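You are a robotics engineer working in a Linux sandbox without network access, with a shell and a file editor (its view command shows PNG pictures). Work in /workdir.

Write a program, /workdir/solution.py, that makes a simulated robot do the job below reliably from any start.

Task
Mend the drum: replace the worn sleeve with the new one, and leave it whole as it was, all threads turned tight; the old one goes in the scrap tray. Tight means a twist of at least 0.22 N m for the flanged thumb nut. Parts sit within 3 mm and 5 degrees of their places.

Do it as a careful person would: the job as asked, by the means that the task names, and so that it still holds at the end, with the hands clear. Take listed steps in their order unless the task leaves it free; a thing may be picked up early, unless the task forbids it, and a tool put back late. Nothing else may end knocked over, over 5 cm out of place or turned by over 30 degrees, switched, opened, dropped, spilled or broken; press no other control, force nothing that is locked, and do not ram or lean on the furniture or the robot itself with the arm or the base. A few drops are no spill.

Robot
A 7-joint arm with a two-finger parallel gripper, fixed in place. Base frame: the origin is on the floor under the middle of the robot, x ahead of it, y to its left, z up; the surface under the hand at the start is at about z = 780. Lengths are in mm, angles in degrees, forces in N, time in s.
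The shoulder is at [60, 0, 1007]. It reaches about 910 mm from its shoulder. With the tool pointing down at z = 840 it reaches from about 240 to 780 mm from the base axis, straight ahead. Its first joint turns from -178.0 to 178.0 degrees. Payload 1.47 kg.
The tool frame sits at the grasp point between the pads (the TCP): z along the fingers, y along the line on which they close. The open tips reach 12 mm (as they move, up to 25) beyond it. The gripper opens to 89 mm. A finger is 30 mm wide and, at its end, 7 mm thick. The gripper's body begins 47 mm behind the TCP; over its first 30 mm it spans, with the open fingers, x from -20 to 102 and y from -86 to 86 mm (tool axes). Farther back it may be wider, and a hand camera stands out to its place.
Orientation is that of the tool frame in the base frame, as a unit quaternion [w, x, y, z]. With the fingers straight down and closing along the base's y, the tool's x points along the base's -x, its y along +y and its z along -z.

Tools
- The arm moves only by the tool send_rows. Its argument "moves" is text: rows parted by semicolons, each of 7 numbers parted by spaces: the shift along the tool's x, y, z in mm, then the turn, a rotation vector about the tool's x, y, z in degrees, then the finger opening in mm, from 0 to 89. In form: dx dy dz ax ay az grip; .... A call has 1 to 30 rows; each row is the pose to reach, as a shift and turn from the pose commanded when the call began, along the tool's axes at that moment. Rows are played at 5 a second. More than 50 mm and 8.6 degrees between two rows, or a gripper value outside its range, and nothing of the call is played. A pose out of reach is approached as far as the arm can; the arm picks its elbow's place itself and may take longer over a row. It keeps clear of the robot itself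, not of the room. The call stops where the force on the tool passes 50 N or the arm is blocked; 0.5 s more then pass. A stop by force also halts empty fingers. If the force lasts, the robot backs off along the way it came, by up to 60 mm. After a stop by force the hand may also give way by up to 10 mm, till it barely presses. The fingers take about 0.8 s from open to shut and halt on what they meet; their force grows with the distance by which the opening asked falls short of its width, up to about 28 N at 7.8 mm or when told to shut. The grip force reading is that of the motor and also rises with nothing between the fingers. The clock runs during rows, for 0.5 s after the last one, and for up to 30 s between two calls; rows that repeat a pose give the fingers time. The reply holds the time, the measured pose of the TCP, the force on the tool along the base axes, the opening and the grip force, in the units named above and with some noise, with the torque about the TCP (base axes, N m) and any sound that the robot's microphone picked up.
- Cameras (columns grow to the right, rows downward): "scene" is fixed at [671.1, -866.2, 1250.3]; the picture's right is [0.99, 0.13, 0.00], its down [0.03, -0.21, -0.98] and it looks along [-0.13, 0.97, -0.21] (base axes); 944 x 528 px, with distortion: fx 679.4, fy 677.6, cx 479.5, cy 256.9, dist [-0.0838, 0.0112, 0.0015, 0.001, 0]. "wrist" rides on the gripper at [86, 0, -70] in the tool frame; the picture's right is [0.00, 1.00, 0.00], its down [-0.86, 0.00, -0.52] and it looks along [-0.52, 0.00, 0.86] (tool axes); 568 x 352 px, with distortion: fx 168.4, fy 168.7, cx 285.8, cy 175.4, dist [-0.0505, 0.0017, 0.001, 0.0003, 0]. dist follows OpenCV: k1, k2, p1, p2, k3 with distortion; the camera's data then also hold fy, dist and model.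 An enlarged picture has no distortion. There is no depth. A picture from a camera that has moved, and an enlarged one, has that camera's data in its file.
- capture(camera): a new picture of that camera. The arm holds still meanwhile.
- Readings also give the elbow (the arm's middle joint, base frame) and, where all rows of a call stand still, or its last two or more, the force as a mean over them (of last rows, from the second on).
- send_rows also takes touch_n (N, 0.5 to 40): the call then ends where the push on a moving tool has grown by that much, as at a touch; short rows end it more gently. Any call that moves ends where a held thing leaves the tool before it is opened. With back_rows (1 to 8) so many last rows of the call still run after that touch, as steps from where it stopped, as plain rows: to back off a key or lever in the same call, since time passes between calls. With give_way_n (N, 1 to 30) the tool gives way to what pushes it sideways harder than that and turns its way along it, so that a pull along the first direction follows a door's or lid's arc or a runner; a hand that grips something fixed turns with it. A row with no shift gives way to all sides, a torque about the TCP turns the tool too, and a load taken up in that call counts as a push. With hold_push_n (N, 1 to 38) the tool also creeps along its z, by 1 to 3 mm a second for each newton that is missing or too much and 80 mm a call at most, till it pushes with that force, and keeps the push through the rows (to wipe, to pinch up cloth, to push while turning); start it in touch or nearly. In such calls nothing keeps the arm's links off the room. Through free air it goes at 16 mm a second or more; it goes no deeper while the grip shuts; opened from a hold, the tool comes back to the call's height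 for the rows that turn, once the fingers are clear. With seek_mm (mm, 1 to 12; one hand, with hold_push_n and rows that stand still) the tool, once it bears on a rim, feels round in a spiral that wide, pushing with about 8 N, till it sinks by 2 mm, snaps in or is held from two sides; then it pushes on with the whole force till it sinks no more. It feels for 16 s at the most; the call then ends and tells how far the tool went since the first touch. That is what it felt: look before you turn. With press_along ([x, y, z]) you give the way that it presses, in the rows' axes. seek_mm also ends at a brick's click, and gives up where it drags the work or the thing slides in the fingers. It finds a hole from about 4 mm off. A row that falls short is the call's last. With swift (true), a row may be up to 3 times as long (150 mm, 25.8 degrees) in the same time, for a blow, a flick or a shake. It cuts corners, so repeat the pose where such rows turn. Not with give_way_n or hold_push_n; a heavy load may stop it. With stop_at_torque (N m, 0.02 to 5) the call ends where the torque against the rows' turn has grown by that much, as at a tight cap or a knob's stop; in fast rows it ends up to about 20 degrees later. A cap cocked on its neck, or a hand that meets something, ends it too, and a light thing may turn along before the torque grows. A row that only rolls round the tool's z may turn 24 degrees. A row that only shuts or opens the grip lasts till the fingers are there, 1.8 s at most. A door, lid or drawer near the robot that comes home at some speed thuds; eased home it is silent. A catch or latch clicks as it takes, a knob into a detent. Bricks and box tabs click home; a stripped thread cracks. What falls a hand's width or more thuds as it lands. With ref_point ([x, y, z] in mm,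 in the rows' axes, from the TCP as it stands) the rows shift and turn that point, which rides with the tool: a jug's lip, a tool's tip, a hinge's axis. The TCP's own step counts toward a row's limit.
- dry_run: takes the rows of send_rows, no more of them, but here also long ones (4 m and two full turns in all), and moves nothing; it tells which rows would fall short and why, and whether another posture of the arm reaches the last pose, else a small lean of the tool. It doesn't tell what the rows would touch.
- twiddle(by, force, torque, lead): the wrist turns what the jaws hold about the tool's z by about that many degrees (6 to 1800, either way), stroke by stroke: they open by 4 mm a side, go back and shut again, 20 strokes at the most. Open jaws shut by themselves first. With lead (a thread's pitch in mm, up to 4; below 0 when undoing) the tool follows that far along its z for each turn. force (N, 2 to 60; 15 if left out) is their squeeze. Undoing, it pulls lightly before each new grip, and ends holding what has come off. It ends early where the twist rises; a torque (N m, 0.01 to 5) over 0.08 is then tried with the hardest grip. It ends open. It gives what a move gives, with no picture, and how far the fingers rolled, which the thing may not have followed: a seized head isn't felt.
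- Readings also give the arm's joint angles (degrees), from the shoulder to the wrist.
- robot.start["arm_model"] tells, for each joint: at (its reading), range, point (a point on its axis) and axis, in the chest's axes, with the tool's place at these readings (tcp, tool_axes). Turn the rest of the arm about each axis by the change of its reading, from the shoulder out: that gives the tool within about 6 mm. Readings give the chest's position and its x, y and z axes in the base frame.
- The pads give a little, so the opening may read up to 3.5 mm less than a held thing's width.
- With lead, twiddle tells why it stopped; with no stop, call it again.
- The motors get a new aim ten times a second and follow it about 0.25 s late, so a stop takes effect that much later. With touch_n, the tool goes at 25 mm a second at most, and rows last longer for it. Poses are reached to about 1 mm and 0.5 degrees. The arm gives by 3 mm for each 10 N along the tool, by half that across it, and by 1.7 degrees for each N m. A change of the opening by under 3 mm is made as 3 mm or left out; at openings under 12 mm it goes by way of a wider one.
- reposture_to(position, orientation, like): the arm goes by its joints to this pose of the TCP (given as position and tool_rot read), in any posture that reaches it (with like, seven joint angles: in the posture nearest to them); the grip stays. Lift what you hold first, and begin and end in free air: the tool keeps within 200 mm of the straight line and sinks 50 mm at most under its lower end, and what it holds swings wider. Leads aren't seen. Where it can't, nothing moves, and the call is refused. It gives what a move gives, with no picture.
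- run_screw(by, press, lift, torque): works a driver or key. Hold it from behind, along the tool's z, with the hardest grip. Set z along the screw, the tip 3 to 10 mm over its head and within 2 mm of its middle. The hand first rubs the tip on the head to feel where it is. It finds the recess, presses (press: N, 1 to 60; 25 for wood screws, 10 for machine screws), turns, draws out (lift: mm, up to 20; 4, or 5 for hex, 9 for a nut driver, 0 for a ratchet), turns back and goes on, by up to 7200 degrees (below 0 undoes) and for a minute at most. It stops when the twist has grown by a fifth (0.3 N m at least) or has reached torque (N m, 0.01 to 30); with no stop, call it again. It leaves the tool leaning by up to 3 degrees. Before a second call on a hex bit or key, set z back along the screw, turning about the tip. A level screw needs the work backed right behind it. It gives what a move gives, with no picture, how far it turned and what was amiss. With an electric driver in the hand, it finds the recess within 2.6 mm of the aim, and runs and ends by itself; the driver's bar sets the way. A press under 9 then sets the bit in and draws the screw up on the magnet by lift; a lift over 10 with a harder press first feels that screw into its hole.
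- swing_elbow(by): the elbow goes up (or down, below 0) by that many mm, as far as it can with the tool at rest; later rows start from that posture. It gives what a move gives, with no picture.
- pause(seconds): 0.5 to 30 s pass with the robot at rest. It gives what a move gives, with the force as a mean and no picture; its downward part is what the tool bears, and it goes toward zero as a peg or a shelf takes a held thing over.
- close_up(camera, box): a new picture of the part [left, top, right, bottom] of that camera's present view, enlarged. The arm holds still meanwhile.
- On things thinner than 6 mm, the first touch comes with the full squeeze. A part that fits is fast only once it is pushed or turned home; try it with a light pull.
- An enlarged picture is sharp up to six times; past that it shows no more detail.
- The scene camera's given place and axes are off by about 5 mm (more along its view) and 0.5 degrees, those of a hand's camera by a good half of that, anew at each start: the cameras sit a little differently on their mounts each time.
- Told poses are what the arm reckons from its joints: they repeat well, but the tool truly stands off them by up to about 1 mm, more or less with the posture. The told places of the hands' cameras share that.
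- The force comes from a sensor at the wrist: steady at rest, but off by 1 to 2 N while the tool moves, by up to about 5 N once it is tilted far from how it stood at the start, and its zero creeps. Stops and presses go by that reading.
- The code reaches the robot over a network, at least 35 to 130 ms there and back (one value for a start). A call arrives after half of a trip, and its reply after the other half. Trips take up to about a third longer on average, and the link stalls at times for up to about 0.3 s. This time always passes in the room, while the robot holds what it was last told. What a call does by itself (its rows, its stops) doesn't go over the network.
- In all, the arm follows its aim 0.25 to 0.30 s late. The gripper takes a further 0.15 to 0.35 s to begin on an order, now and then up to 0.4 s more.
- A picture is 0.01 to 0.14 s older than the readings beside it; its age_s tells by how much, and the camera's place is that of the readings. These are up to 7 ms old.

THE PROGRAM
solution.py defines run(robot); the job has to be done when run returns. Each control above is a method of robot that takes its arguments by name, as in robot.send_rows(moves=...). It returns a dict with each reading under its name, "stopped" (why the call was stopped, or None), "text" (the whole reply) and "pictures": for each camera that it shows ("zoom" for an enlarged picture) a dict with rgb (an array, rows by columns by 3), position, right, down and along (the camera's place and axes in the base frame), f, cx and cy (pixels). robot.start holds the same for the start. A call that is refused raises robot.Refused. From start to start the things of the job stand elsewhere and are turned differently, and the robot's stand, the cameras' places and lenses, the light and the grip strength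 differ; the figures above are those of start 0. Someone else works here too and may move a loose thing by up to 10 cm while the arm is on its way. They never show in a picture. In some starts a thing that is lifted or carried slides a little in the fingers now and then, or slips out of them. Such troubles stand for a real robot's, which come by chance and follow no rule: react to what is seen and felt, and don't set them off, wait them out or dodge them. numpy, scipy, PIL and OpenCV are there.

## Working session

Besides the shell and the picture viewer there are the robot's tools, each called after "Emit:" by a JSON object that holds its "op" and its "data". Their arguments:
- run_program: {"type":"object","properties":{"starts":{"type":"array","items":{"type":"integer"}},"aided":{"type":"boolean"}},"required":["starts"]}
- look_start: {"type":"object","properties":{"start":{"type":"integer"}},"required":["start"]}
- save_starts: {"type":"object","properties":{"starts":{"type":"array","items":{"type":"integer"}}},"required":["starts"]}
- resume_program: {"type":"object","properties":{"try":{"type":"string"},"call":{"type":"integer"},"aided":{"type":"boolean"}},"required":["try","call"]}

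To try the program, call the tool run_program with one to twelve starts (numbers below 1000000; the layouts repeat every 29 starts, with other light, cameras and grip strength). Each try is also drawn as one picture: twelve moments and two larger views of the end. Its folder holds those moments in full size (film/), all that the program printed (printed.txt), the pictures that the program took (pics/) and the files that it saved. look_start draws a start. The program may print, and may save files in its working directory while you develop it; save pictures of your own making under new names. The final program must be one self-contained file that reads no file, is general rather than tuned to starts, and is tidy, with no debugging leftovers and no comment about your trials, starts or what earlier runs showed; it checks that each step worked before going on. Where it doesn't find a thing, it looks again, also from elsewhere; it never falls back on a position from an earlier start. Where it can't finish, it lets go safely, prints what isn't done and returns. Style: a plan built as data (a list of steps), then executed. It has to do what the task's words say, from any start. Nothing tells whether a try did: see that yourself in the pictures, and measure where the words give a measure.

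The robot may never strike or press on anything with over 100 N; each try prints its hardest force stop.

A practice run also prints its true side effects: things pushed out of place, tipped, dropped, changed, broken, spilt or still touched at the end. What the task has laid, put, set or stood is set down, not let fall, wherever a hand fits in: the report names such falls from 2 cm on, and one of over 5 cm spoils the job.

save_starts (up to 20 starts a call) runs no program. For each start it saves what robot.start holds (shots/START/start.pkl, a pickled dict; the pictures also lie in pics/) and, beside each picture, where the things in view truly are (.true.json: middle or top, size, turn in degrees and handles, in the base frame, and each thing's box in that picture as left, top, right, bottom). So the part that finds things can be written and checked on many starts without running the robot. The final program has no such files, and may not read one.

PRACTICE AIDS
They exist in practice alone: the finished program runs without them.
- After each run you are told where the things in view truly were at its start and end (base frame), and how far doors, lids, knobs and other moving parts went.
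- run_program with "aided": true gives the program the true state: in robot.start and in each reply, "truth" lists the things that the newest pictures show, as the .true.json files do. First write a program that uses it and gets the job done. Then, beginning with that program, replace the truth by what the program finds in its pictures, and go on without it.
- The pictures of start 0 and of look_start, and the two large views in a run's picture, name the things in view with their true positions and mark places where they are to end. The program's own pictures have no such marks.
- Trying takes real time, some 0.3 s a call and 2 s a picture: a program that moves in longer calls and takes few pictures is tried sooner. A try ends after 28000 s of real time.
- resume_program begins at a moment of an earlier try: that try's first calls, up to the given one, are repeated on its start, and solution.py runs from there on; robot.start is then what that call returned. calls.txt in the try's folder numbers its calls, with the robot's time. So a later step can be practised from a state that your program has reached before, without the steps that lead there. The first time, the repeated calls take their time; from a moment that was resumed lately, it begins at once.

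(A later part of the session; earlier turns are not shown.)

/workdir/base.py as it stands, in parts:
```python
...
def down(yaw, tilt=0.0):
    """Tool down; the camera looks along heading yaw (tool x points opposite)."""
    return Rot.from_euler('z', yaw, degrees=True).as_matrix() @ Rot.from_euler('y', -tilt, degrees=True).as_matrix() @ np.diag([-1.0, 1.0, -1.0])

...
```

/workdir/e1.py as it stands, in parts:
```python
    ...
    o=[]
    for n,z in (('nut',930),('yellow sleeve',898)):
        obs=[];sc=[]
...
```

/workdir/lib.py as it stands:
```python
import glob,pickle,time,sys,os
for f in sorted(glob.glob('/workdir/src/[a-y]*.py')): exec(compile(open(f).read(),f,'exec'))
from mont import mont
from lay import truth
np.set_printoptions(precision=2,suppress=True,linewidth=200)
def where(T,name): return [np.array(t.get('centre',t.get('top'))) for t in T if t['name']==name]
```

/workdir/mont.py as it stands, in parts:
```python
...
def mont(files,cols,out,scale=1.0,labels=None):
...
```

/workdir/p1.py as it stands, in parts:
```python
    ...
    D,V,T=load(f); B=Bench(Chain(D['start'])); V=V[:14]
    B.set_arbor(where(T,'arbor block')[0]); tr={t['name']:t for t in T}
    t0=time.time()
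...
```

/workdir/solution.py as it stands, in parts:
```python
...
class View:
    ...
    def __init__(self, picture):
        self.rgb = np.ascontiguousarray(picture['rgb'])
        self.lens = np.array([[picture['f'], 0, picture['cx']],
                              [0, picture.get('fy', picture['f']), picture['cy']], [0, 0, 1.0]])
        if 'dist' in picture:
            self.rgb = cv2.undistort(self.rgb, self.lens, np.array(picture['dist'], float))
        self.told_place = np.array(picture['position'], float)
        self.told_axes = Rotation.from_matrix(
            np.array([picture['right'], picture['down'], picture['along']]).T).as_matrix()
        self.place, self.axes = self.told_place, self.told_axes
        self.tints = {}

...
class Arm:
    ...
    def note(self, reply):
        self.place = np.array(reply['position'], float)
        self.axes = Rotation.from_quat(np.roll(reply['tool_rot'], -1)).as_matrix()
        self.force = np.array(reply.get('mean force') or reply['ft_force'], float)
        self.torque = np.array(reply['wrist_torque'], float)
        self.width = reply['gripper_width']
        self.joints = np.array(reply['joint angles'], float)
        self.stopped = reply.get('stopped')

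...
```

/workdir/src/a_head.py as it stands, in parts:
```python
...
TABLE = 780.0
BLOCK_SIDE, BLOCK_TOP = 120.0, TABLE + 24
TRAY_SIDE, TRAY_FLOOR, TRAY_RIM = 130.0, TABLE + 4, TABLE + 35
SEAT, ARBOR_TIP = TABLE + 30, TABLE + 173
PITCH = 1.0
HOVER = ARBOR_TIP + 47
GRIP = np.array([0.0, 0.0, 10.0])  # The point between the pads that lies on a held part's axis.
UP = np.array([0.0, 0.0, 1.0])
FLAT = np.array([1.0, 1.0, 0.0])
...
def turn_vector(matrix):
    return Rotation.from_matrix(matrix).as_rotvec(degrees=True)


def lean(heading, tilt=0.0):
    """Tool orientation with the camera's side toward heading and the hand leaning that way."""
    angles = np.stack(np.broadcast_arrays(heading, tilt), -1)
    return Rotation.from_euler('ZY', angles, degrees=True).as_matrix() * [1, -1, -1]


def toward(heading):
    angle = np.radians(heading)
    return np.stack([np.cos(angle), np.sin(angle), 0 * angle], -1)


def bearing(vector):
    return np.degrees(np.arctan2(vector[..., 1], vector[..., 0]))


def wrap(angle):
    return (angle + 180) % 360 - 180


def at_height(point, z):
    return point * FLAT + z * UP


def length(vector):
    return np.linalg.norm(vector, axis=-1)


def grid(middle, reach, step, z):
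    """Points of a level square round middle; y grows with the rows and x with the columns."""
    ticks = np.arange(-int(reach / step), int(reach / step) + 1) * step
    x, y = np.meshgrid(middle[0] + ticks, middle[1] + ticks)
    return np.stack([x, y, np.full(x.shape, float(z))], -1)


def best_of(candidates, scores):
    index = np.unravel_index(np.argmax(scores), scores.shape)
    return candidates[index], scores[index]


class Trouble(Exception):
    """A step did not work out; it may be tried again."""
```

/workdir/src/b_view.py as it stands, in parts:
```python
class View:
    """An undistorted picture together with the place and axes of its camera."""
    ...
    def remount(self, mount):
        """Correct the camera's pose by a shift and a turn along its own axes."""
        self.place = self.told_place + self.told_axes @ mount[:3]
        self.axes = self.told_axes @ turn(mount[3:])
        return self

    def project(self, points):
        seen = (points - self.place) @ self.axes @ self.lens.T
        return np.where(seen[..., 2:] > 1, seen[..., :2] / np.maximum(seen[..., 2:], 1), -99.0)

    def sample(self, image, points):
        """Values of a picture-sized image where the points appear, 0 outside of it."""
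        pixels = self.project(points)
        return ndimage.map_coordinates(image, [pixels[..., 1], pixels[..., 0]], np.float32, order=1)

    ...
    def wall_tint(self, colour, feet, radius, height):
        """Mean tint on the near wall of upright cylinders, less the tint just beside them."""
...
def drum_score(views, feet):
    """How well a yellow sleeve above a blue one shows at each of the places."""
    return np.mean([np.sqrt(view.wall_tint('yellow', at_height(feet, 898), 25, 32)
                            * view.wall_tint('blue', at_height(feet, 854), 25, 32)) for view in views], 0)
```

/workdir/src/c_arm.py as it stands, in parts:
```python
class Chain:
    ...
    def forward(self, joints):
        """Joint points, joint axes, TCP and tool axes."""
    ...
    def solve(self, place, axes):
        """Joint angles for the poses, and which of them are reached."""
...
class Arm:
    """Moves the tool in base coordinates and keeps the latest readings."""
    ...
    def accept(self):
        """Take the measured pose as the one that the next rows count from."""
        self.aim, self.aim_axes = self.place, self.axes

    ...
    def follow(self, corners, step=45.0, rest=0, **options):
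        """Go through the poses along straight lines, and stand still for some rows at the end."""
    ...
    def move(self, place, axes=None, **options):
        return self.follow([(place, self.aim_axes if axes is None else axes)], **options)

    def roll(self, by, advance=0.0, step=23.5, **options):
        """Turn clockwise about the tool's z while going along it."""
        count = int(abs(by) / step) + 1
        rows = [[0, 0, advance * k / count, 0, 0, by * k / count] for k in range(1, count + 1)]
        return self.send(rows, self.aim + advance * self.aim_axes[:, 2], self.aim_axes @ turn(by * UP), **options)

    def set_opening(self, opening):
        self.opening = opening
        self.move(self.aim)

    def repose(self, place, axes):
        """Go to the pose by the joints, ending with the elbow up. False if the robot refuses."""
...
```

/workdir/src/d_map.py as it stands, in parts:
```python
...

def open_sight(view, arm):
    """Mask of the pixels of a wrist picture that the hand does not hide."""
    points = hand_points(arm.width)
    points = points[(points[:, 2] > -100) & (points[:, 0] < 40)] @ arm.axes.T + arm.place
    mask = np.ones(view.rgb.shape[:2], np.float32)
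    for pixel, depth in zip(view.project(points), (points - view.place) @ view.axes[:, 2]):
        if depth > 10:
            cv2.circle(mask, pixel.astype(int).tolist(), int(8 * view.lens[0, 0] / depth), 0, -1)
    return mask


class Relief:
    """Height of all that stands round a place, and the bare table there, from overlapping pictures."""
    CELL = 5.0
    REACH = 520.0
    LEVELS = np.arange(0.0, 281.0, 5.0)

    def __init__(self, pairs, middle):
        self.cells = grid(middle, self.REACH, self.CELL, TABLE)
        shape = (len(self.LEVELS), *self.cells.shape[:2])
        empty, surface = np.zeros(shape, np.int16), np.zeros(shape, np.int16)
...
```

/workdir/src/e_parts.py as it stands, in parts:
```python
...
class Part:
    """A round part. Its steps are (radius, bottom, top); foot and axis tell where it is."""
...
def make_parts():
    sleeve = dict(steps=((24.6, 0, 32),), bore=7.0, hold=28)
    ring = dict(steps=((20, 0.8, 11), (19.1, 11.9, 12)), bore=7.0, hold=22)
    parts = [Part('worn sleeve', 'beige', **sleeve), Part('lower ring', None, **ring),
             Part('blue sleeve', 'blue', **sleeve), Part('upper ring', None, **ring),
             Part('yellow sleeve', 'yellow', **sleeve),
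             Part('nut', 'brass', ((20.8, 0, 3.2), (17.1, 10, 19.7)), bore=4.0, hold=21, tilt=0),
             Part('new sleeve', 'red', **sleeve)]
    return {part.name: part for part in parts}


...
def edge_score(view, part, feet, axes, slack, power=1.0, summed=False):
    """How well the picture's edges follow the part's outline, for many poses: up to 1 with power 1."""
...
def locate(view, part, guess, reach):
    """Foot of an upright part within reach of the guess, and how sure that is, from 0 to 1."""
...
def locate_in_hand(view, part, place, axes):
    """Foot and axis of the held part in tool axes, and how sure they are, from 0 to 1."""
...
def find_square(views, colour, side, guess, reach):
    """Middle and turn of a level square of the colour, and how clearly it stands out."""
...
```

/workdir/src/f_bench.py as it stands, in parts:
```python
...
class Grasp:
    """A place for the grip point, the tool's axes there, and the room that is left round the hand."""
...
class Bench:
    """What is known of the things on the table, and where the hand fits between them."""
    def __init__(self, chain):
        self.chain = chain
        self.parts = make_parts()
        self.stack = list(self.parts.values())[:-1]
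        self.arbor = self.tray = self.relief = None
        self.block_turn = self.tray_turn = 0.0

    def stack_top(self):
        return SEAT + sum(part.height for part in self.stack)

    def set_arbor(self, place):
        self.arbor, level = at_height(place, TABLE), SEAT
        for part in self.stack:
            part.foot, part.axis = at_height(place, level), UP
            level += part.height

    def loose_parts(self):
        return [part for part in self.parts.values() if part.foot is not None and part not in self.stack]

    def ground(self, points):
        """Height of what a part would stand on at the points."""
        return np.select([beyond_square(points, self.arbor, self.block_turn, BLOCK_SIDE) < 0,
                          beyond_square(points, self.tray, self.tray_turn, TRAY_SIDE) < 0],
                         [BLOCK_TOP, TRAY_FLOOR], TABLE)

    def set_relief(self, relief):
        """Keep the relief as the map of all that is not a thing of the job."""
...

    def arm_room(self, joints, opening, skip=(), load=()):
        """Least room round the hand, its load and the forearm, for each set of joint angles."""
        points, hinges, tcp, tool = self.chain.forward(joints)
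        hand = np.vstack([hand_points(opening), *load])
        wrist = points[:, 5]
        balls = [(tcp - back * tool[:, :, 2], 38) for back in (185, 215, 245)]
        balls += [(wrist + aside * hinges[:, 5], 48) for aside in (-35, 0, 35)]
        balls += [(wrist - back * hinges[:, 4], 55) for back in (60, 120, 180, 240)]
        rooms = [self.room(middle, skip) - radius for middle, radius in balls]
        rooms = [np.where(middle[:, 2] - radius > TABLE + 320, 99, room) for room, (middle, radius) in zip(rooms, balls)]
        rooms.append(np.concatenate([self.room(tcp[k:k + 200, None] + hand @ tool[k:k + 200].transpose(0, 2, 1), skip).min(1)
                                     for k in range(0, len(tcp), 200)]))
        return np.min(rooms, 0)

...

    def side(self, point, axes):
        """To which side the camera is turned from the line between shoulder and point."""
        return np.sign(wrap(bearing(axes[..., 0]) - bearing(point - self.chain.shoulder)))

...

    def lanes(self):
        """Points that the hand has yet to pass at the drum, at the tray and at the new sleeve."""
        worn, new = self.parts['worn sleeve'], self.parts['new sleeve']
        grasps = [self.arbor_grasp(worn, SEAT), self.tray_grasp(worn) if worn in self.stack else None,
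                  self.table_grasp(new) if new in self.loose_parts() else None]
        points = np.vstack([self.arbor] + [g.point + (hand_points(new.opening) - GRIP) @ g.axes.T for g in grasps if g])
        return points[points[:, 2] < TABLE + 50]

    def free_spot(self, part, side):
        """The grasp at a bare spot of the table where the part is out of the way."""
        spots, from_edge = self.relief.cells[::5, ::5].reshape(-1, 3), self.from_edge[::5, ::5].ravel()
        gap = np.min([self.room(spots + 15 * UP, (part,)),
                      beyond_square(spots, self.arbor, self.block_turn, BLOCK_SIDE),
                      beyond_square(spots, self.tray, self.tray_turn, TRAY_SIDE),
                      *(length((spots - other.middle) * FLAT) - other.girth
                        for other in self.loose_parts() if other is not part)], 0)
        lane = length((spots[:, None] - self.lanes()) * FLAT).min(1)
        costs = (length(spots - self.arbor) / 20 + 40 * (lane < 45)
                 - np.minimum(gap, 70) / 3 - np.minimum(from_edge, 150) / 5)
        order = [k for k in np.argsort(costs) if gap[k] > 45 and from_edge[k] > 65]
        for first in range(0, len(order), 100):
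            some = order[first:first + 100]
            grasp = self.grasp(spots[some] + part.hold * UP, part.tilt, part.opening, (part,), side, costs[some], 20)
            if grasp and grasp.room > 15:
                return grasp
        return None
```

View /workdir/v/a.png

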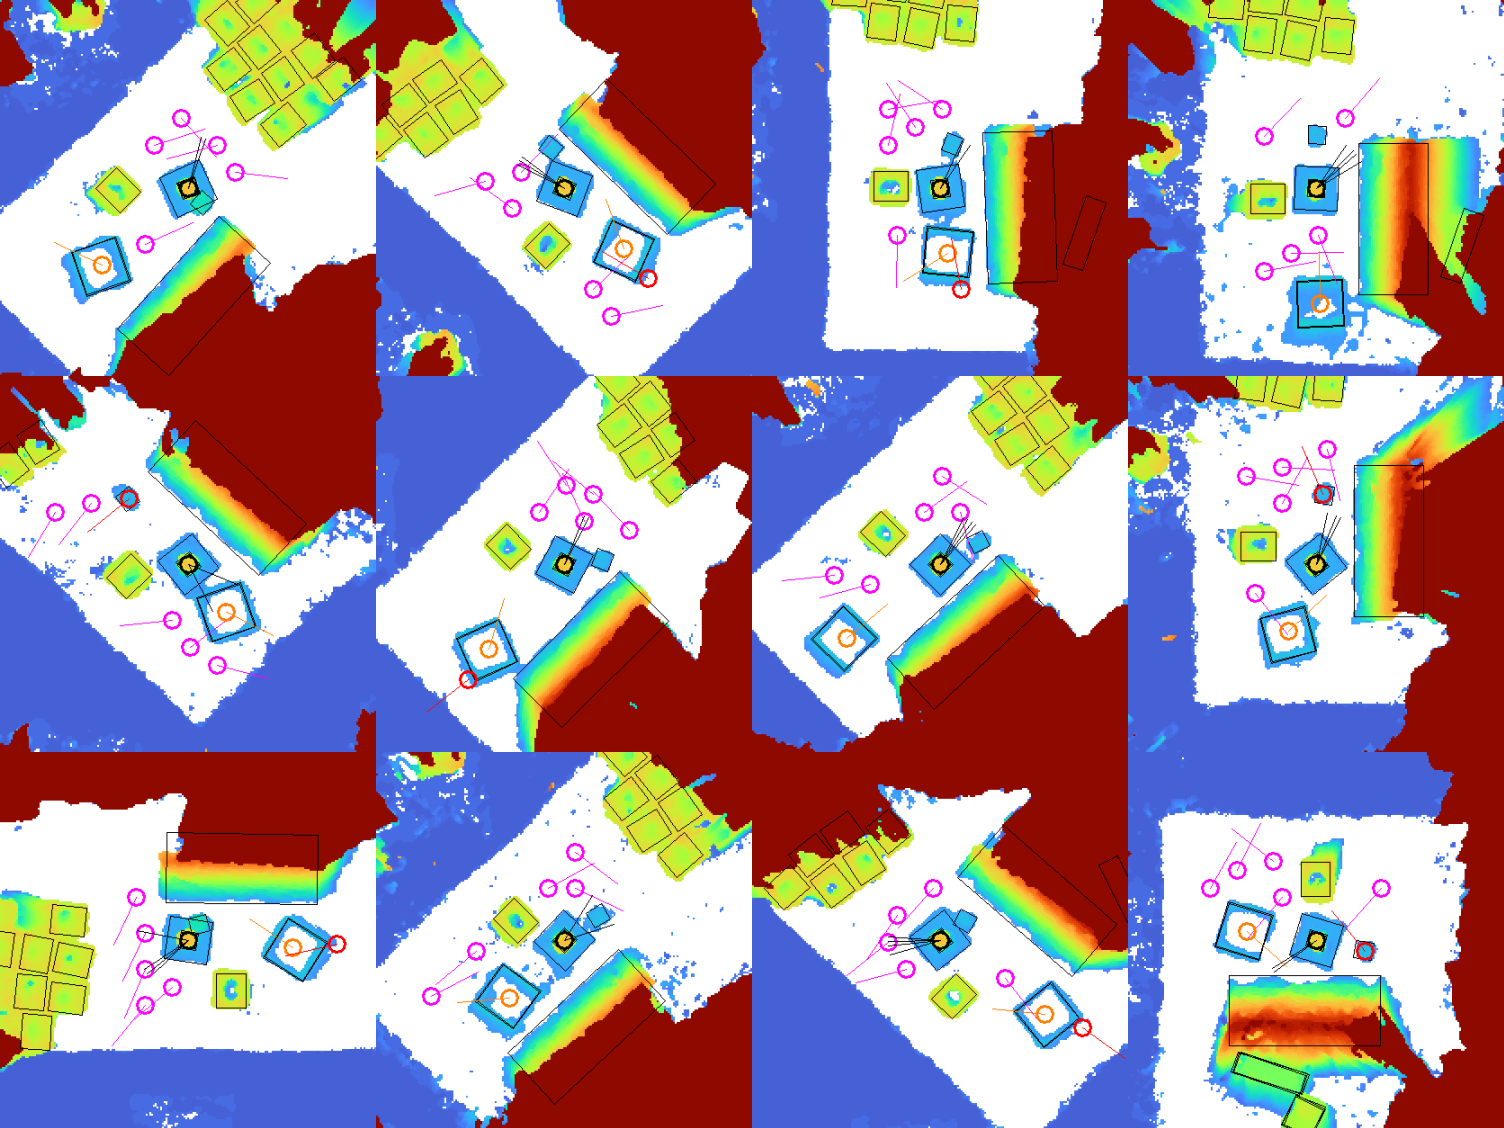

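```bash
cd /workdir; sed -i 's/p\[s\]/p[s>0.3]/' e1.py; python3 - <<'E'
s=open('src/f_bench.py').read()
a=s.index("    def side(self"); b=s.index("    def lanes(")
s=s[:a]+'''    def swing(self, point, axes):
        """How far the camera's side is turned from the line between shoulder and point."""
        return wrap(bearing(axes[:, 0]) - bearing(point - self.chain.shoulder))

    def grasp(self, points, tilt, opening, skip=(), swing=None, costs=0.0, spacing=5):
        """The best way for the hand to come straight down to one of the points, or None."""
        points = np.reshape(points, (-1, 3))
        swings = np.arange(-160, 161, spacing)
        axes = lean((bearing(points - self.chain.shoulder)[:, None] + swings).ravel(), tilt)
        detour = 0 * swings if swing is None else np.abs(swings - swing) / 35
        costs = ((costs + np.zeros(len(points)))[:, None] + detour).ravel()
        points = np.repeat(points, len(swings), 0)
        joints, strain = self.strain(points, axes)
        costs += strain + self.strain(at_height(points, HOVER), axes)[1]
        fit = np.flatnonzero(np.isfinite(costs))
        if not len(fit):
            return None
        room = self.arm_room(joints[fit], opening, skip)
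        costs = costs[fit] + 600 / np.clip(room, 0.1, 50)
        best = costs.argmin()
        return Grasp(points[fit[best]], axes[fit[best]], room[best], costs[best]) if room[best] > 3 else None

    def arbor_grasp(self, part, level):
        return self.grasp(at_height(self.arbor, level + part.hold), part.tilt, part.opening, ('drum', part))

    def table_grasp(self, part, swing=None):
        return self.grasp(part.foot + part.hold * UP, part.tilt, part.opening, (part,), swing)

    def tray_grasp(self, part):
        return self.grasp(at_height(self.tray, TRAY_FLOOR + part.hold), part.tilt, part.opening, (part,))

    def vantage(self, target, slant, swing):
        """A grip point and upright tool axes from which the camera sees the target that far off the vertical."""
        swings = np.arange(-135, 136, 15)
        headings = bearing(target - self.chain.shoulder) + swings
        axes = lean(headings)
        eyes = at_height(target, HOVER + 90)
        eyes = eyes + (eyes - target)[2] * np.tan(np.radians(slant)) * toward(headings)
        points = eyes + axes @ (GRIP - CAMERA)
        joints, strain = self.strain(points, axes)
        sight = self.room(np.linspace(target, eyes, 12)[3:], self.loose_parts()).min(0)
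        costs = strain + np.abs(swings - swing) / 35 - np.minimum(sight, 60) / 3 + 1e3 * (self.arm_room(joints, 89) < 15)
        best = costs.argmin()
        return (points[best], axes[best]) if costs[best] < 500 else None

'''+s[b:]
s=s.replace("def free_spot(self, part, side):","def free_spot(self, part, swing):").replace("(part,), side, costs[some], 20)","(part,), swing, costs[some], 20)")
s=s.replace("""        costs = (length(spots - self.arbor) / 20 + 40 * (lane < 45)
""","""        over_things = self.room(np.linspace(self.arbor, spots, 12) + 100 * UP, ('drum',)).min(0) < 25
        costs = (length(spots - self.arbor) / 20 + 40 * (lane < 45) + 6 * over_things
""")
s=s.replace("def arm_room(self, joints, opening, skip=(), load=()):","def arm_room(self, joints, opening, skip=(), load=(), lift=0.0):")
s=s.replace("""        wrist = points[:, 5]
""","""        tcp, wrist = tcp + np.outer(lift, UP), points[:, 5] + np.outer(lift, UP)
""")
open('src/f_bench.py','w').write(s)
s=open('src/a_head.py').read()
s=s.replace("HOVER = ARBOR_TIP + 47\n","HOVER = ARBOR_TIP + 43\nTIGHT = 0.34  # N m; well over the twist that is asked for.\nCAMERA = np.array([86.0, 0.0, -70.0])\n")
open('src/a_head.py','w').write(s)
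s=open('src/d_map.py').read()
s=s.replace('def open_sight(view, arm):','def open_sight(view, arm, load=()):').replace("points = points[(points[:, 2] > -100) & (points[:, 0] < 40)] @","points = np.vstack([points[(points[:, 2] > -100) & (points[:, 0] < 40)], *load]) @").replace("that the hand does not hide","that the hand and its load do not hide")
open('src/d_map.py','w').write(s)
s=open('src/c_arm.py').read()
s=s.replace('''    def roll(self''','''    def settle(self, place, axes):
        """Go to the pose through free air, and correct what the readings show to be left."""
        self.move(place, axes, rest=2)
        for _ in range(3):
            if length(place - self.place) < 0.5 and length(turn_vector(axes.T @ self.axes)) < 0.3:
                break
            self.accept()
            self.move(place, axes, rest=2)

    def go_level(self, z, step=5.0, **options):
        """Move the TCP straight up or down."""
        return self.move(at_height(self.aim, z), step=step, **options)

    def feel(self):
        """The force on the tool at rest."""
        self.move(self.aim, rest=2)
        return self.force

    def ease(self, unloaded):
        """Give way sideways until what is held no longer presses on the arbor."""
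        for _ in range(4):
            push = (self.feel() - unloaded) * FLAT
            if length(push) < 2:
                break
            self.move(self.aim + push * min(0.15, 1.5 / length(push)))

    def roll(self''')
s+='''

class Eye:
    """The wrist camera."""

    def __init__(self, arm):
        picture = arm.robot.start['pictures']['wrist']
        first = View(picture)
        self.arm, self.lens, self.distortion = arm, first.lens, np.array(picture['dist'], float)
        self.size = np.array(first.rgb.shape[1::-1])
        self.place, self.axes = (first.place - arm.place) @ arm.axes, arm.axes.T @ first.axes
        self.mount = np.zeros(6)

    def look(self, target=None, reach=0.0, load=()):
        """The whole view, or an enlarged one of what lies within reach of the target."""
        if target is None:
            picture = self.arm.robot.capture(camera='wrist')['pictures']['wrist']
        else:
            middle = ((target - self.arm.place) @ self.arm.axes - self.place) @ self.axes
            ways = np.array([way for way in itertools.product((-1, 0, 1), repeat=3) if any(way)])
            ball = middle + reach * ways / length(ways)[:, None]
            rays = np.clip(ball / np.maximum(ball[:, 2:], 1), [-2, -1.3, 1], [2, 1.3, 1])
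            pixels = cv2.projectPoints(rays, np.zeros(3), np.zeros(3), self.lens, self.distortion)[0][:, 0]
            box = [*np.clip(pixels.min(0), 0, self.size - 41), *np.clip(pixels.max(0), 40, self.size - 1)]
            picture = self.arm.robot.close_up(camera='wrist', box=[int(value) for value in box])['pictures']['zoom']
        view = View(picture).remount(self.mount)
        view.sight = open_sight(view, self.arm, load)
        return view

    def calibrate(self, views, part, guess):
        """Find how the camera sits on its mount from views of one upright part; gives that part's foot."""
        mark = 0.7 * part.height * UP
        for reach in (16, 6, 4):
            marks = [view.project(locate(view, part, guess, reach)[0] + mark) for view in views]

            def misses(unknown):
                foot = np.append(unknown[6:], guess[2])
                off = [(view.remount(unknown[:6]).project(foot + mark) - pixel) * length(foot - view.place) / view.lens[0, 0]
                       for view, pixel in zip(views, marks)]
                return np.concatenate([*off, unknown[:3] / 12, unknown[3:6]])

            fit = optimize.least_squares(misses, [*self.mount, *guess[:2]], loss='soft_l1', f_scale=0.4)
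            self.mount, guess = fit.x[:6], np.append(fit.x[6:], guess[2])
            spread = np.abs(misses(fit.x)[:-6]).max()
        if spread > 2:
            self.mount = np.zeros(6)
            raise Trouble('the views of the drum do not agree')
        return guess
'''
open('src/c_arm.py','w').write(s)
E
cat > src/g_job.py <<'E'
class Job:
    """The steps of the plan."""
    STROKE = 288.0

    def __init__(self, robot):
        self.robot = robot
        self.arm = Arm(robot)
        self.eye = Eye(self.arm)
        self.bench = Bench(self.arm.chain)
        self.shoulder = self.arm.chain.shoulder
        self.held = self.first_hold = None
        self.unloaded = np.zeros(3)

    # Moving about

    def swing(self):
        return self.bench.swing(self.arm.aim, self.arm.aim_axes)

    def load(self):
        """Points on the held part, in tool axes."""
        if not self.held:
            return []
        part = self.held
        rim = part.girth * toward(np.arange(0, 360, 20))
        return [GRIP + (rim + (z - part.hold) * UP) @ lean(0, part.tilt) for z in np.linspace(0, part.height, 4)]

    def rise(self):
        arm = self.arm
        level = HOVER - (arm.aim_axes @ GRIP)[2]
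        if arm.aim[2] < level - 1:
            arm.follow([(at_height(arm.aim, min(arm.aim[2] + 10, level)), arm.aim_axes),
                        (at_height(arm.aim, level), arm.aim_axes)], step=25)

    def travel(self, point, axes):
        """Take the grip point to a point above the things, passing over all that is in the way."""
        arm = self.arm
        self.rise()
        if abs(arm.joints[2]) > 35:
            arm.move(arm.aim + 60 * (UP - toward(bearing(arm.aim - self.shoulder))))
            arm.repose(arm.aim, arm.aim_axes)
        goal = point - axes @ GRIP
        ends = arm.chain.solve([arm.aim, goal], [arm.aim_axes, axes])[0]
        joints = np.linspace(*ends, int(np.abs(ends[1] - ends[0]).max() / 7) + 3)[1:-1]
        places, turns = arm.chain.forward(joints)[2:]
        lift = np.maximum(HOVER - (places + turns @ GRIP)[:, 2], 0)
        for _ in range(10 if self.bench.relief else 0):
            lift += 12 * (self.bench.arm_room(joints, arm.opening, load=self.load(), lift=lift) < 15)
        places += np.outer(ndimage.maximum_filter1d(lift, 3), UP)
        if not arm.follow([*zip(places, turns), (goal, axes)], rest=1):
            raise Trouble(f'the arm was stopped on its way: {arm.stopped}')

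    def hover(self, grasp, what):
        if grasp is None:
            raise Trouble(f'there is no room for the hand at the {what}')
        self.travel(at_height(grasp.point, HOVER), grasp.axes)

    def descend(self, z):
        """Lower the grip point to that height, where it should touch nothing."""
        if not self.arm.go_level(z - (self.arm.aim_axes @ GRIP)[2], touch_n=6):
            raise Trouble('the hand met something on its way down')

    def look_from_above(self, target, reach, slant=20):
        vantage = self.bench.vantage(target, slant, self.swing())
        if vantage is None:
            return None
        self.travel(*vantage)
        return self.eye.look(target, reach, self.load())

    # Finding things

    def view_from(self, heading, radius, swing, tilt):
        """A whole picture from high above a point given by its heading and distance from the shoulder."""
        arm, axes = self.arm, lean(heading + swing, tilt)
        place = at_height(self.shoulder + radius * toward(heading), TABLE + 440) - axes @ CAMERA
        if length(turn_vector(arm.aim_axes.T @ axes)) < 30:
            arm.move(place, axes, rest=1)
        elif arm.aim[2] < TABLE + 340 or not arm.repose(place, axes):
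            self.travel(place + axes @ GRIP, axes)
        return self.eye.look()

    def spot_drum(self):
        """Rough place of the drum: from the scene camera, else by looking round with the hand."""
        places = grid(self.shoulder, 850, 8, TABLE)
        first = View(self.robot.capture(camera='scene')['pictures']['scene'])
        others = (self.view_from(heading, 450, 120, 0) for heading in range(120, -121, -30))
        for view in itertools.chain([first], others):
            place, score = best_of(places, drum_score([view], places))
            if score > 0.2:
                return place
        raise Trouble('the drum is nowhere to be seen')

    def find_drum(self):
        """Find the drum, and use it to learn how the wrist camera sits."""
        arm, part = self.arm, self.bench.parts['yellow sleeve']
        place = self.spot_drum()
        heading = bearing(place - self.shoulder)
        radius = max(length((place - self.shoulder) * FLAT) - 100, 430)
        view = self.view_from(heading + np.degrees(180 / radius), radius, 110, 0)
        places = grid(place, 160, 3, TABLE)
        place, score = best_of(places, ndimage.gaussian_filter(drum_score([view], places), 2))
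        if score < 0.12:
            raise Trouble('the drum is not where it seemed to be')
        self.bench.set_arbor(place)
        views = []
        for swing, back, up in ((130, 100, 100), (130, 0, 0), (90, 80, 0), (0, 50, 0), (0, 0, 0), (-90, 80, 0), (-130, 0, 0)):
            arm.move(at_height(place - back * toward(heading), HOVER + up), lean(heading + swing), rest=1)
            views.append(self.eye.look(part.middle, 50))
        self.bench.set_arbor(self.eye.calibrate(views, part, part.foot))

    def survey(self):
        """Map the table round the drum from two arcs of views, and find the tray and the new sleeve."""
        bench = self.bench
        heading, radius = bearing(bench.arbor - self.shoulder), length((bench.arbor - self.shoulder) * FLAT)
        arcs = [[self.view_from(heading + np.degrees(way * aside / far), far, swing, tilt)
                 for aside in range(-240, 241, 80)]
                for far, swing, tilt, way in ((max(radius - 180, 400), -90, -15, 1),
                                              (np.clip(radius + 30, 590, 690), 0, -22, -1))]
        views = arcs[0] + arcs[1]
        places = grid(bench.arbor, 130, 4, TABLE)
        if length(best_of(places, drum_score(views, places))[0] - bench.arbor) > 15:
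            self.find_drum()
            raise Trouble('the drum has been moved')
        bench.block_turn = find_square(views, 'green', BLOCK_SIDE, at_height(bench.arbor, BLOCK_TOP), 3)[1]
        bench.tray, bench.tray_turn, score = find_square(views, 'orange', TRAY_SIDE, at_height(bench.arbor, TRAY_RIM), 500)
        if score < 0.12:
            raise Trouble('the scrap tray is nowhere to be seen')
        self.spot_new_sleeve(views)
        pairs = [pair for arc in arcs for way in (1, -1) for pair in itertools.pairwise(arc[::way])]
        bench.set_relief(Relief(pairs, bench.arbor))

    def spot_new_sleeve(self, views):
        bench, part = self.bench, self.bench.parts['new sleeve']
        feet = grid(bench.arbor, 450, 6, TABLE)
        feet[..., 2] = bench.ground(feet)
        seen = sum(view.sample(view.sight, feet) for view in views)
        tint = sum(view.wall_tint(part.colour, feet, part.radius, part.height) for view in views) / np.maximum(seen, 3)
        found = []
        for _ in range(10):
            foot, red = best_of(feet, tint)
            tint[length(feet - foot) < 45] = 0
            near = grid(foot, 10, 1, foot[2]).reshape(-1, 3)
            scores = [edge_score(view, part, near, UP, 1) for view in views if view.sample(view.sight, foot[None]) > 0.5]
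            if red > 0.1 and len(scores) > 1:
                found.append(best_of(near, np.mean(scores, 0)))
        foot, score = max(found, key=lambda entry: entry[1], default=(None, 0))
        if score < 0.25:
            raise Trouble('the new sleeve is nowhere to be seen')
        part.foot, part.axis = foot, UP

    def sight_arbor(self, view, reach):
        """Find the arbor by the part that is uppermost on it. False if it is not within reach of its place."""
        bench = self.bench
        below = [part for part in bench.stack if part.tilt]
        steps, level = (below[-1].steps, below[-1].foot[2]) if below else (COLLAR, BLOCK_TOP)
        if level + steps[-1][2] < SHOULDER:
            steps += ((6, steps[-1][2], SHOULDER - level),)
        foot, score = locate(view, Part('arbor', None, steps, 0.01, 0), at_height(bench.arbor, level), reach)
        if score > 0.5:
            bench.set_arbor(foot)
        return score > 0.5

    def find_block(self):
        """Look for the drum's block round the place where it was."""
        bench = self.bench
        for slant in (15, 28):
            view = self.look_from_above(at_height(bench.arbor, BLOCK_TOP), 200, slant)
            if view:
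                place, angle, score = find_square([view], 'green', BLOCK_SIDE, at_height(bench.arbor, BLOCK_TOP), 150)
                if score > 0.03:
                    bench.block_turn = angle
                    return bench.set_arbor(place)
        raise Trouble('the drum is not where it was')

    def find_tray(self):
        bench = self.bench
        for slant in (8, 20):
            view = self.look_from_above(bench.tray, 220, slant)
            if view:
                place, angle, score = find_square([view], 'orange', TRAY_SIDE, bench.tray, 150)
                if score > 0.1:
                    moved = length(place - bench.tray) > 25
                    bench.tray, bench.tray_turn = place, angle
                    if not moved:
                        return
        raise Trouble('the scrap tray is not where it was')

    def sight_part(self, view, part, guess, reach):
        """Foot of the part if it stands within reach of the guess, else None."""
        bench = self.bench
        feet = grid(guess, reach, 2.5, TABLE).reshape(-1, 3)
        feet[:, 2] = bench.ground(feet)
        for other in bench.parts.values():
            if other is not part and other.foot is not None:
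                feet = feet[length((feet - other.middle) * FLAT) > 30]
        if not len(feet):
            return None
        foot, score = locate(view, part, best_of(feet, edge_score(view, part, feet, UP, 1))[0], 4)
        coloured = not part.colour or view.wall_tint(part.colour, foot[None], part.radius, part.height)[0] > 0.05
        return foot if score > 0.45 and coloured else None

    def search(self, part):
        """Look for a part that is not where it was, ever farther from there."""
        bench, last = self.bench, at_height(part.foot, TABLE)
        stations = [last + far * toward(float(heading)) for far, spacing in ((0, 360), (170, 60), (340, 30))
                    for heading in range(0, 360, spacing)]
        for station in stations:
            view = self.look_from_above(station, 150)
            foot = self.sight_part(view, part, station, 150) if view else None
            if foot is not None:
                part.foot, part.axis = foot, UP
                return
        raise Trouble(f'the {part.name} is nowhere to be seen')

    # Holding

    def close_on(self, part):
        self.arm.set_opening(2 * part.radius - 12)
        if abs(self.arm.width + 1 - 2 * part.radius) > 4:
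            self.arm.set_opening(part.opening)
            raise Trouble(f'the fingers did not get the {part.name}')

    def see_hold(self):
        arm, part = self.arm, self.held
        view = self.eye.look(arm.place + arm.axes @ np.mean(self.load(), (0, 1)), 36)
        return locate_in_hand(view, part, arm.place, arm.axes)

    def take(self, part):
        """Note that the gripped part is in the hand, and how it sits there."""
        if part in self.bench.stack:
            self.bench.stack.remove(part)
        self.held, part.foot = part, None
        self.first_hold = self.see_hold()

    def check_grip(self):
        arm, part = self.arm, self.held
        if part and arm.width < 2 * part.radius - 8:
            self.held, part.foot, part.axis = None, at_height(arm.place, TABLE), UP
            raise Trouble(f'the {part.name} slipped out of the fingers')

    def slide(self):
        """How far the held part's foot has slid, in tool axes, and how far it has tipped since it was gripped."""
        self.check_grip()
        (foot, axis, _), (first_foot, first_axis, _) = self.see_hold(), self.first_hold
        shift, tip = (foot - first_foot) * [1, 0, 1], np.degrees(np.arcsin(np.cross(first_axis, axis)[1]))
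        return (shift, tip) if length(shift) > 1.2 or abs(tip) > 2 else (np.zeros(3), 0.0)

    def let_go(self, foot):
        part, self.held = self.held, None
        self.arm.set_opening(part.opening)
        part.foot, part.axis = foot, UP
        self.rise()

    def fetch(self, name):
        """Get the part into the hand from wherever it is."""
        part = self.bench.parts[name]
        if part in self.bench.stack:
            self.pull_off(part)
        elif self.held is not part:
            self.pick_up(part)
        return part

    def pick_up(self, part):
        arm, bench = self.arm, self.bench
        arm.opening = part.opening
        grasp = bench.table_grasp(part, self.swing())
        foot = None
        if grasp:
            self.hover(grasp, part.name)
            self.descend(part.foot[2] + 100)
            arm.feel()
            foot = self.sight_part(self.eye.look(part.middle, 45), part, part.foot, 20)
        if foot is None:
            self.search(part)
            raise Trouble(f'the {part.name} was not at its place')
        moved, part.foot = length(foot - part.foot), foot
        if moved > max(grasp.room / 3, 2):
            raise Trouble(f'the {part.name} was not at its place')
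        place = foot + part.hold * UP - grasp.axes @ GRIP
        arm.move(at_height(place, arm.aim[2]))
        self.descend(foot[2] + part.height + 26)
        arm.settle(at_height(place, arm.aim[2]), grasp.axes)
        self.descend(foot[2] + part.hold)
        arm.settle(place, grasp.axes)
        self.close_on(part)
        self.take(part)
        self.rise()

    def set_down(self, grasp, what):
        arm, part = self.arm, self.held
        self.hover(grasp, what)
        shift, tip = self.slide()
        off = arm.aim_axes @ shift
        self.descend(grasp.point[2] - off[2] + 6 + abs(tip) / 2)
        if arm.go_level(arm.aim[2] - 13 - abs(tip) / 2, 1.5, touch_n=3):
            raise Trouble(f'the {part.name} found no ground at the {what}')
        self.check_grip()
        self.let_go(grasp.point + off * FLAT - part.hold * UP)

    # At the arbor

    def go_to_arbor(self, part, level, swing):
        """Hover over the arbor, having seen that it is there; gives the tool's axes."""
        bench = self.bench
        for _ in range(4):
            before = bench.arbor
            if part.tilt:
                grasp = bench.arbor_grasp(part, level)
            else:
                grasp = Grasp(before, lean(bearing(before - self.shoulder) + swing), 0, 0)
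            self.hover(grasp, 'drum')
            if not self.sight_arbor(self.eye.look(at_height(before, min(bench.stack_top(), SHOULDER) - 10), 50), 14):
                self.find_block()
            elif length(bench.arbor - before) < 5:
                return grasp.axes
        raise Trouble('the arbor is not to be made out')

    def pull_off(self, part):
        arm, bench = self.arm, self.bench
        arm.opening = part.opening
        axes = self.go_to_arbor(part, part.foot[2], -self.STROKE / 2)
        arm.settle(at_height(bench.arbor, HOVER) - axes @ GRIP, axes)
        self.descend(part.foot[2] + part.hold)
        arm.settle(part.foot + part.hold * UP - axes @ GRIP, axes)
        self.unloaded = arm.force
        self.close_on(part)
        arm.ease(self.unloaded)
        if not part.tilt:
            self.unscrew(part)
        self.take(part)
        for _ in range(8):
            if arm.go_level(HOVER - (axes @ GRIP)[2], touch_n=7):
                return
            self.check_grip()
            arm.ease(self.unloaded)
        bench.stack.append(part)
        self.let_go(None)
        bench.set_arbor(bench.arbor)
        raise Trouble(f'the {part.name} sticks on the arbor')

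    def regrip(self, nut, by):
        self.arm.set_opening(nut.opening - 4)
        self.arm.roll(by)
        self.close_on(nut)

    def unscrew(self, nut):
        """Turn the nut stroke by stroke until it follows a light pull."""
        arm = self.arm
        for stroke in range(1, 25):
            arm.roll(-self.STROKE, -PITCH * self.STROKE / 360)
            if stroke * self.STROKE > 360 * THREAD / PITCH:
                level = arm.aim[2]
                if arm.go_level(level + 5, 1, touch_n=5) and (arm.feel() - self.unloaded)[2] > -4:
                    return
                arm.go_level(level)
            self.regrip(nut, self.STROKE)
        raise Trouble('the nut does not come off')

    def thread(self, part):
        """Lower the held part over the arbor until it rests; gives the height of its foot then."""
        arm, bench = self.arm, self.bench
        rest = bench.stack_top() + (0 if part.tilt else THREAD)
        axes = self.go_to_arbor(part, rest, self.STROKE / 2)
        shift, tip = self.slide()
        if length(shift) < 4 and abs(tip) < 3:
            foot = axes @ (GRIP + shift) - part.hold * UP
            along = toward(bearing(axes[:, 0]))
            for off in (0 * along, 2 * along, -2 * along, 2 * axes[:, 1], -2 * axes[:, 1]):
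                arm.settle(at_height(bench.arbor + off, ARBOR_TIP + 5) - foot, axes)
                self.unloaded = arm.force
                if self.slip_on(rest, foot[2]):
                    return
                arm.ease(self.unloaded)
                arm.go_level(ARBOR_TIP + 5 - foot[2])
        self.set_down(bench.free_spot(part, self.swing()), 'table')
        raise Trouble(f'the {part.name} has to be gripped anew')

    def slip_on(self, rest, foot):
        """Feel the way down the arbor. foot is the height of the part's foot over the TCP."""
        arm = self.arm
        if not arm.go_level(ARBOR_TIP - 7 - foot, 2, touch_n=5):
            self.check_grip()
            return False
        for level in sorted({max(SHOULDER - 8, rest + 5), rest + 5}, reverse=True):
            for push in (6, 9, 12, 15):
                done = arm.go_level(level - foot, 3 if level > SHOULDER - 10 else 5, touch_n=push)
                self.check_grip()
                arm.ease(self.unloaded)
                if done:
                    break
            else:
                return False
        for push in (3, 6):
            arm.go_level(rest - 5 - foot, 1.2, touch_n=push)
            if arm.place[2] + foot < rest + 1.5:
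                break
        return arm.place[2] + foot < rest + 3

    def screw_down(self, nut):
        """Run the nut down its thread, then turn it on in small steps until it is tight."""
        arm = self.arm
        for _ in range(20):
            if not arm.roll(self.STROKE, PITCH * self.STROKE / 360, 12 if _ > 6 else 23.5, stop_at_torque=0.15):
                break
            self.regrip(nut, -self.STROKE)
        else:
            raise Trouble('the nut does not take the thread')
        arm.set_opening(nut.opening - 4)
        if self.swing() < 0:
            arm.roll(-72)
        idle = self.twist()
        arm.set_opening(0)
        for _ in range(30):
            arm.roll(2, step=1.5)
            if idle - self.twist() < -TIGHT:
                return
        raise Trouble('the nut does not get tight')

    def twist(self):
        """The torque about the vertical, as the median of a few readings."""
        readings = [self.arm.torque[2]]
        for _ in range(2):
            self.arm.move(self.arm.aim)
            readings.append(self.arm.torque[2])
        return np.median(readings)

    # Steps

    def lay_aside(self, name):
        part = self.fetch(name)
        self.set_down(self.bench.free_spot(part, self.swing()), 'table')

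    def scrap(self, name):
        part = self.fetch(name)
        self.find_tray()
        self.set_down(self.bench.tray_grasp(part), 'scrap tray')

    def fit(self, name):
        part = self.fetch(name)
        self.thread(part)
        if not part.tilt:
            self.screw_down(part)
        self.bench.stack.append(part)
        self.let_go(None)
        self.bench.set_arbor(self.bench.arbor)

    def withdraw(self):
        arm = self.arm
        self.rise()
        arm.move(arm.aim + 90 * (UP - toward(bearing(arm.aim - self.shoulder))))


PLAN = [
    (Job.find_drum,), (Job.survey,),
    (Job.lay_aside, 'nut'), (Job.lay_aside, 'yellow sleeve'), (Job.lay_aside, 'upper ring'),
    (Job.lay_aside, 'blue sleeve'), (Job.lay_aside, 'lower ring'), (Job.scrap, 'worn sleeve'),
    (Job.fit, 'new sleeve'), (Job.fit, 'lower ring'), (Job.fit, 'blue sleeve'),
    (Job.fit, 'upper ring'), (Job.fit, 'yellow sleeve'), (Job.fit, 'nut'),
]


def run(robot):
    job = Job(robot)
    for number, (step, *arguments) in enumerate(PLAN):
        for _ in range(5):
            try:
                job.check_grip()
                step(job, *arguments)
                break
            except Trouble as trouble:
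                reason = trouble
        else:
            print('Not done:', reason)
            break
    job.withdraw()
E
sed -i 's/^PITCH = 1.0/SHOULDER = TABLE + 144  # Where the arbor narrows to its thread.\nCOLLAR = ((15.0, 0, 6),)\nPITCH, THREAD = 1.0, 7.3  # The nut rises by THREAD until it is free./' src/a_head.py
python3 - <<'E'
from lib import *
D=pickle.load(open('runs/007_start29/shots.pkl','rb'))
for k in (30,31):
    d=D[k]; R=Rotation.from_quat(np.roll(d['rot'],-1)).as_matrix(); print((R.T@View(d['pic']).axes).ravel(), d['pic']['f'],d['pic']['cx'],d['pic']['cy'])
ims=[]
for d in D:
    v=View(d['pic']); c=np.array([596,297,810.]); u=v.project(c)
    if d['tag']=='wide' and len(ims)<1:
        G=grid(c,70,.35,810); ims.append(np.stack([v.sample(v.rgb[...,k].astype(np.float32),G) for k in (2,1,0)],-1).astype(np.uint8))
fs=sorted(glob.glob('runs/007_start29/pics/*scene*.png')); print(fs[-3:])
im=cv2.imread(fs[-1]); v=View(dict(pickle.load(open('shots/29/start.pkl','rb'))['pictures']['scene'])); u=v.project(c).astype(int)
ims.append(cv2.resize(im[u[1]-50:u[1]+30,u[0]-50:u[0]+50],None,fx=5,fy=5,interpolation=cv2.INTER_CUBIC))
mont(ims,2,'v/a.jpg')
E
```

```text
[ 0.   -0.86 -0.52  1.    0.    0.   -0.   -0.52  0.86] 168.4 285.8 175.4
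[-0.   -0.86 -0.52  1.   -0.   -0.    0.   -0.52  0.86] 589.9 286.8 345.2
['runs/007_start29/pics/000_scene.png', 'runs/007_start29/pics/171_scene.png']
```

View /workdir/v/a.jpg

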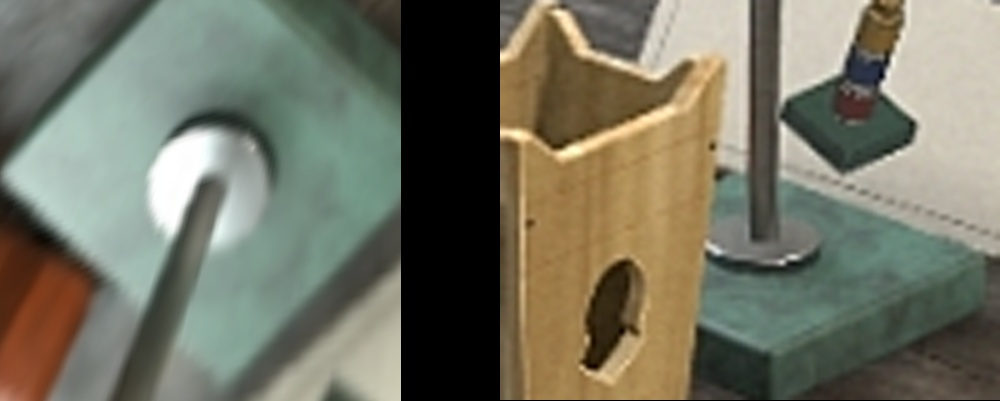

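```bash
cd /workdir; python3 - <<'E'
s=open('src/a_head.py').read()
s=s.replace("COLLAR = ((15.0, 0, 6),)\n","")
open('src/a_head.py','w').write(s)
s=open('src/f_bench.py').read()
s=s.replace("        self.arbor = self.tray =","        self.collar = Part('collar', None, ((22, 0, 5), (21.3, 5.9, 6)), bore=6.0, hold=0)\n        self.arbor = self.tray =")
s=s.replace("""at_height(place, TABLE), SEAT
        for part in self.stack:""","""at_height(place, TABLE), BLOCK_TOP
        for part in [self.collar, *self.stack]:""")
open('src/f_bench.py','w').write(s)
s=open('src/g_job.py').read()
a=s.index("    def sight_arbor"); b=s.index("    def find_block")
s=s[:a]+'''    def sight_arbor(self):
        """Find the arbor by the uppermost sleeve or ring on it. False if it is not about where it was."""
        bench = self.bench
        part = [part for part in [bench.collar, *bench.stack] if part.tilt][-1]
        foot, score = locate(self.eye.look(part.middle, 45), part, part.foot, 14)
        if score > 0.45:
            bench.set_arbor(foot)
        return score > 0.45

'''+s[b:]
s=s.replace("self.sight_arbor(self.eye.look(at_height(before, min(bench.stack_top(), SHOULDER) - 10), 50), 14)","self.sight_arbor()")
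open('src/g_job.py','w').write(s)
E
cat > src/z_dev.py <<'E'


import pickle, traceback, functools, time
_run = run
_L = dict(f=None, depth=0, clock=0, shots=[], job=None, truth=[], calls=0, stack=[])
def _fmt(x):
    if isinstance(x, Part): return x.name
    if isinstance(x, Grasp): return 'G(%s h%.0f room%.0f c%.0f)' % (_fmt(x.point), bearing(x.axes[:, 0]), x.room, x.cost)
    if isinstance(x, np.ndarray):
        if x.shape == (3, 3): return 'h%.0f/t%.0f' % (bearing(x[:, 0]), np.degrees(np.arcsin(-x[2, 0])))
        return '[' + ' '.join('%.1f' % v if abs(x).max() > 1.01 else '%.2f' % v for v in x) + ']' if x.ndim == 1 and len(x) < 9 else '..'
    if isinstance(x, (float, np.floating)): return '%.2f' % x
    if isinstance(x, (tuple, list)): return '(' + ' '.join(map(_fmt, x)) + ')' if len(x) < 7 else '..'
    if x is None or isinstance(x, (str, int, bool, np.bool_, np.integer)): return str(x)
    return '.'
def _log(*a):
    print('%6.1f #%d %s%s' % (_L['clock'], _L['calls'], ' ' * _L['depth'], ' '.join(map(_fmt, a))), file=_L['f'], flush=True)
def _wrap(fn, enter=True):
    @functools.wraps(fn)
    def w(*a, **k):
        if enter: _log('>' + fn.__name__, *a[1:])
        _L['depth'] += 1; _L['stack'].append(fn.__name__)
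        try: r = fn(*a, **k)
        except Trouble as e:
            if not getattr(e, 'told', 0): e.told = 1; _log('TROUBLE', str(e)); _L['troubles'].append('%d %s' % (_L['clock'], str(e)[:70]))
            raise
        finally: _L['depth'] -= 1; _L['stack'].pop()
        if r is not None or not enter: _log('<' + fn.__name__, *[x for x in a if isinstance(x, Part)], r)
        return r
    return w
class _Robot:
    def __init__(s, r): s._r = r; s.start = r.start; s.Refused = r.Refused
    def __getattr__(s, n):
        def call(**k):
            if _L['clock'] > _LIMIT: raise SystemError('time limit')
            r = getattr(s._r, n)(**k); _L['calls'] += 1
            _L['clock'] = r.get('clock', _L['clock'])
            if 'position' in r:
                _log('.', n[:4], len(k.get('moves', '').split(';')), *['%s=%s' % (a[:5], b) for a, b in k.items() if a in ('touch_n', 'stop_at_torque')], np.array(r['position']), 'F', np.array(r.get('mean force') or r['ft_force']) + 0., 'T%.2f w%.1f' % (r['wrist_torque'][2], r['gripper_width']), 'j3=%d' % r['joint angles'][2], (r['stopped'] or '').replace('the force on the tool changed by as much as was asked', 'touch').split(';')[0][8:], *[str(v) for a, v in r.items() if 'sound' in a or 'heard' in a])
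            for cam, p in r.get('pictures', {}).items():
                j = _L['job']; a = j.arm
                T = [t for t in r.get('truth', []) if 'centre' in t]
                _L['shots'].append(dict(tag='/'.join(_L['stack']), pic=p, truth=r.get('truth'), place=a.place, axes=a.axes, width=a.width, mount=j.eye.mount, held=j.held and j.held.name, clock=_L['clock']))
                T = [t for t in T if t['name'].split()[-1] in ('sleeve', 'ring', 'nut', 'block')]
                if _L['stack'][-1:] in (['see_hold'], ['pick_up']): T = sorted(T, key=lambda t: length((np.array(t['centre']) - a.place) * [1, 1, .5]))[:1]
                else: T = [t for t in T if t['name'] == 'arbor block']
                _log('PIC', len(_L['shots']) - 1, cam, *['%s %s tilt%s hand%s' % (t['name'], t['centre'], t['tilt'], _fmt((np.array(t['centre']) - a.place) @ a.axes)) for t in T])
            return r
        return call
for _n, _f in list(vars(Job).items()):
    if callable(_f) and _n not in ('__init__', 'swing', 'load', 'check_grip', 'rise', 'travel', 'close_on', 'descend'): setattr(Job, _n, _wrap(_f))
PLAN = [(getattr(Job, s[0].__name__), *s[1:]) for s in PLAN]
locate, find_square, Eye.calibrate = _wrap(locate, False), _wrap(find_square, False), _wrap(Eye.calibrate, False)
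_init = Job.__init__
def _init2(s, r): _init(s, r); _L['job'] = s
Job.__init__ = _init2
_LIMIT = 1500
def run(robot):
    _L.update(f=open('log.txt', 'w'), shots=[], troubles=[], clock=0, calls=0)
    try: _run(_Robot(robot))
    except Exception: print(traceback.format_exc()[-500:]); _log(traceback.format_exc())
    j = _L['job']; _log('mount', j.eye.mount, 'cpu', time.process_time())
    if _L['troubles']: print(len(_L['troubles']), _L['troubles'][:4])
    pickle.dump(dict(start=robot.start, shots=_L['shots'], relief=j.bench.relief and j.bench.relief.__dict__, mount=j.eye.mount), open('shots.pkl', 'wb'))
E
cat > build.sh <<'E'
#!/bin/bash
cd /workdir
python3 - "$1" <<'P'
import glob,sys
s='\n\n'.join(open(f).read().rstrip('\n')+'\n' for f in sorted(glob.glob('src/[a-y]*.py')))
if sys.argv[1]!='final': s+=open('src/z_dev.py').read()
if sys.argv[1] not in ('final','dev'): s+=open(sys.argv[1]).read()
open('solution.py','w').write(s)
P
python3 -c "import solution" && wc -l solution.py; python3 -m pyflakes solution.py 2>/dev/null | head
E
chmod +x build.sh; ./build.sh dev
```

```text
1260 solution.py
```

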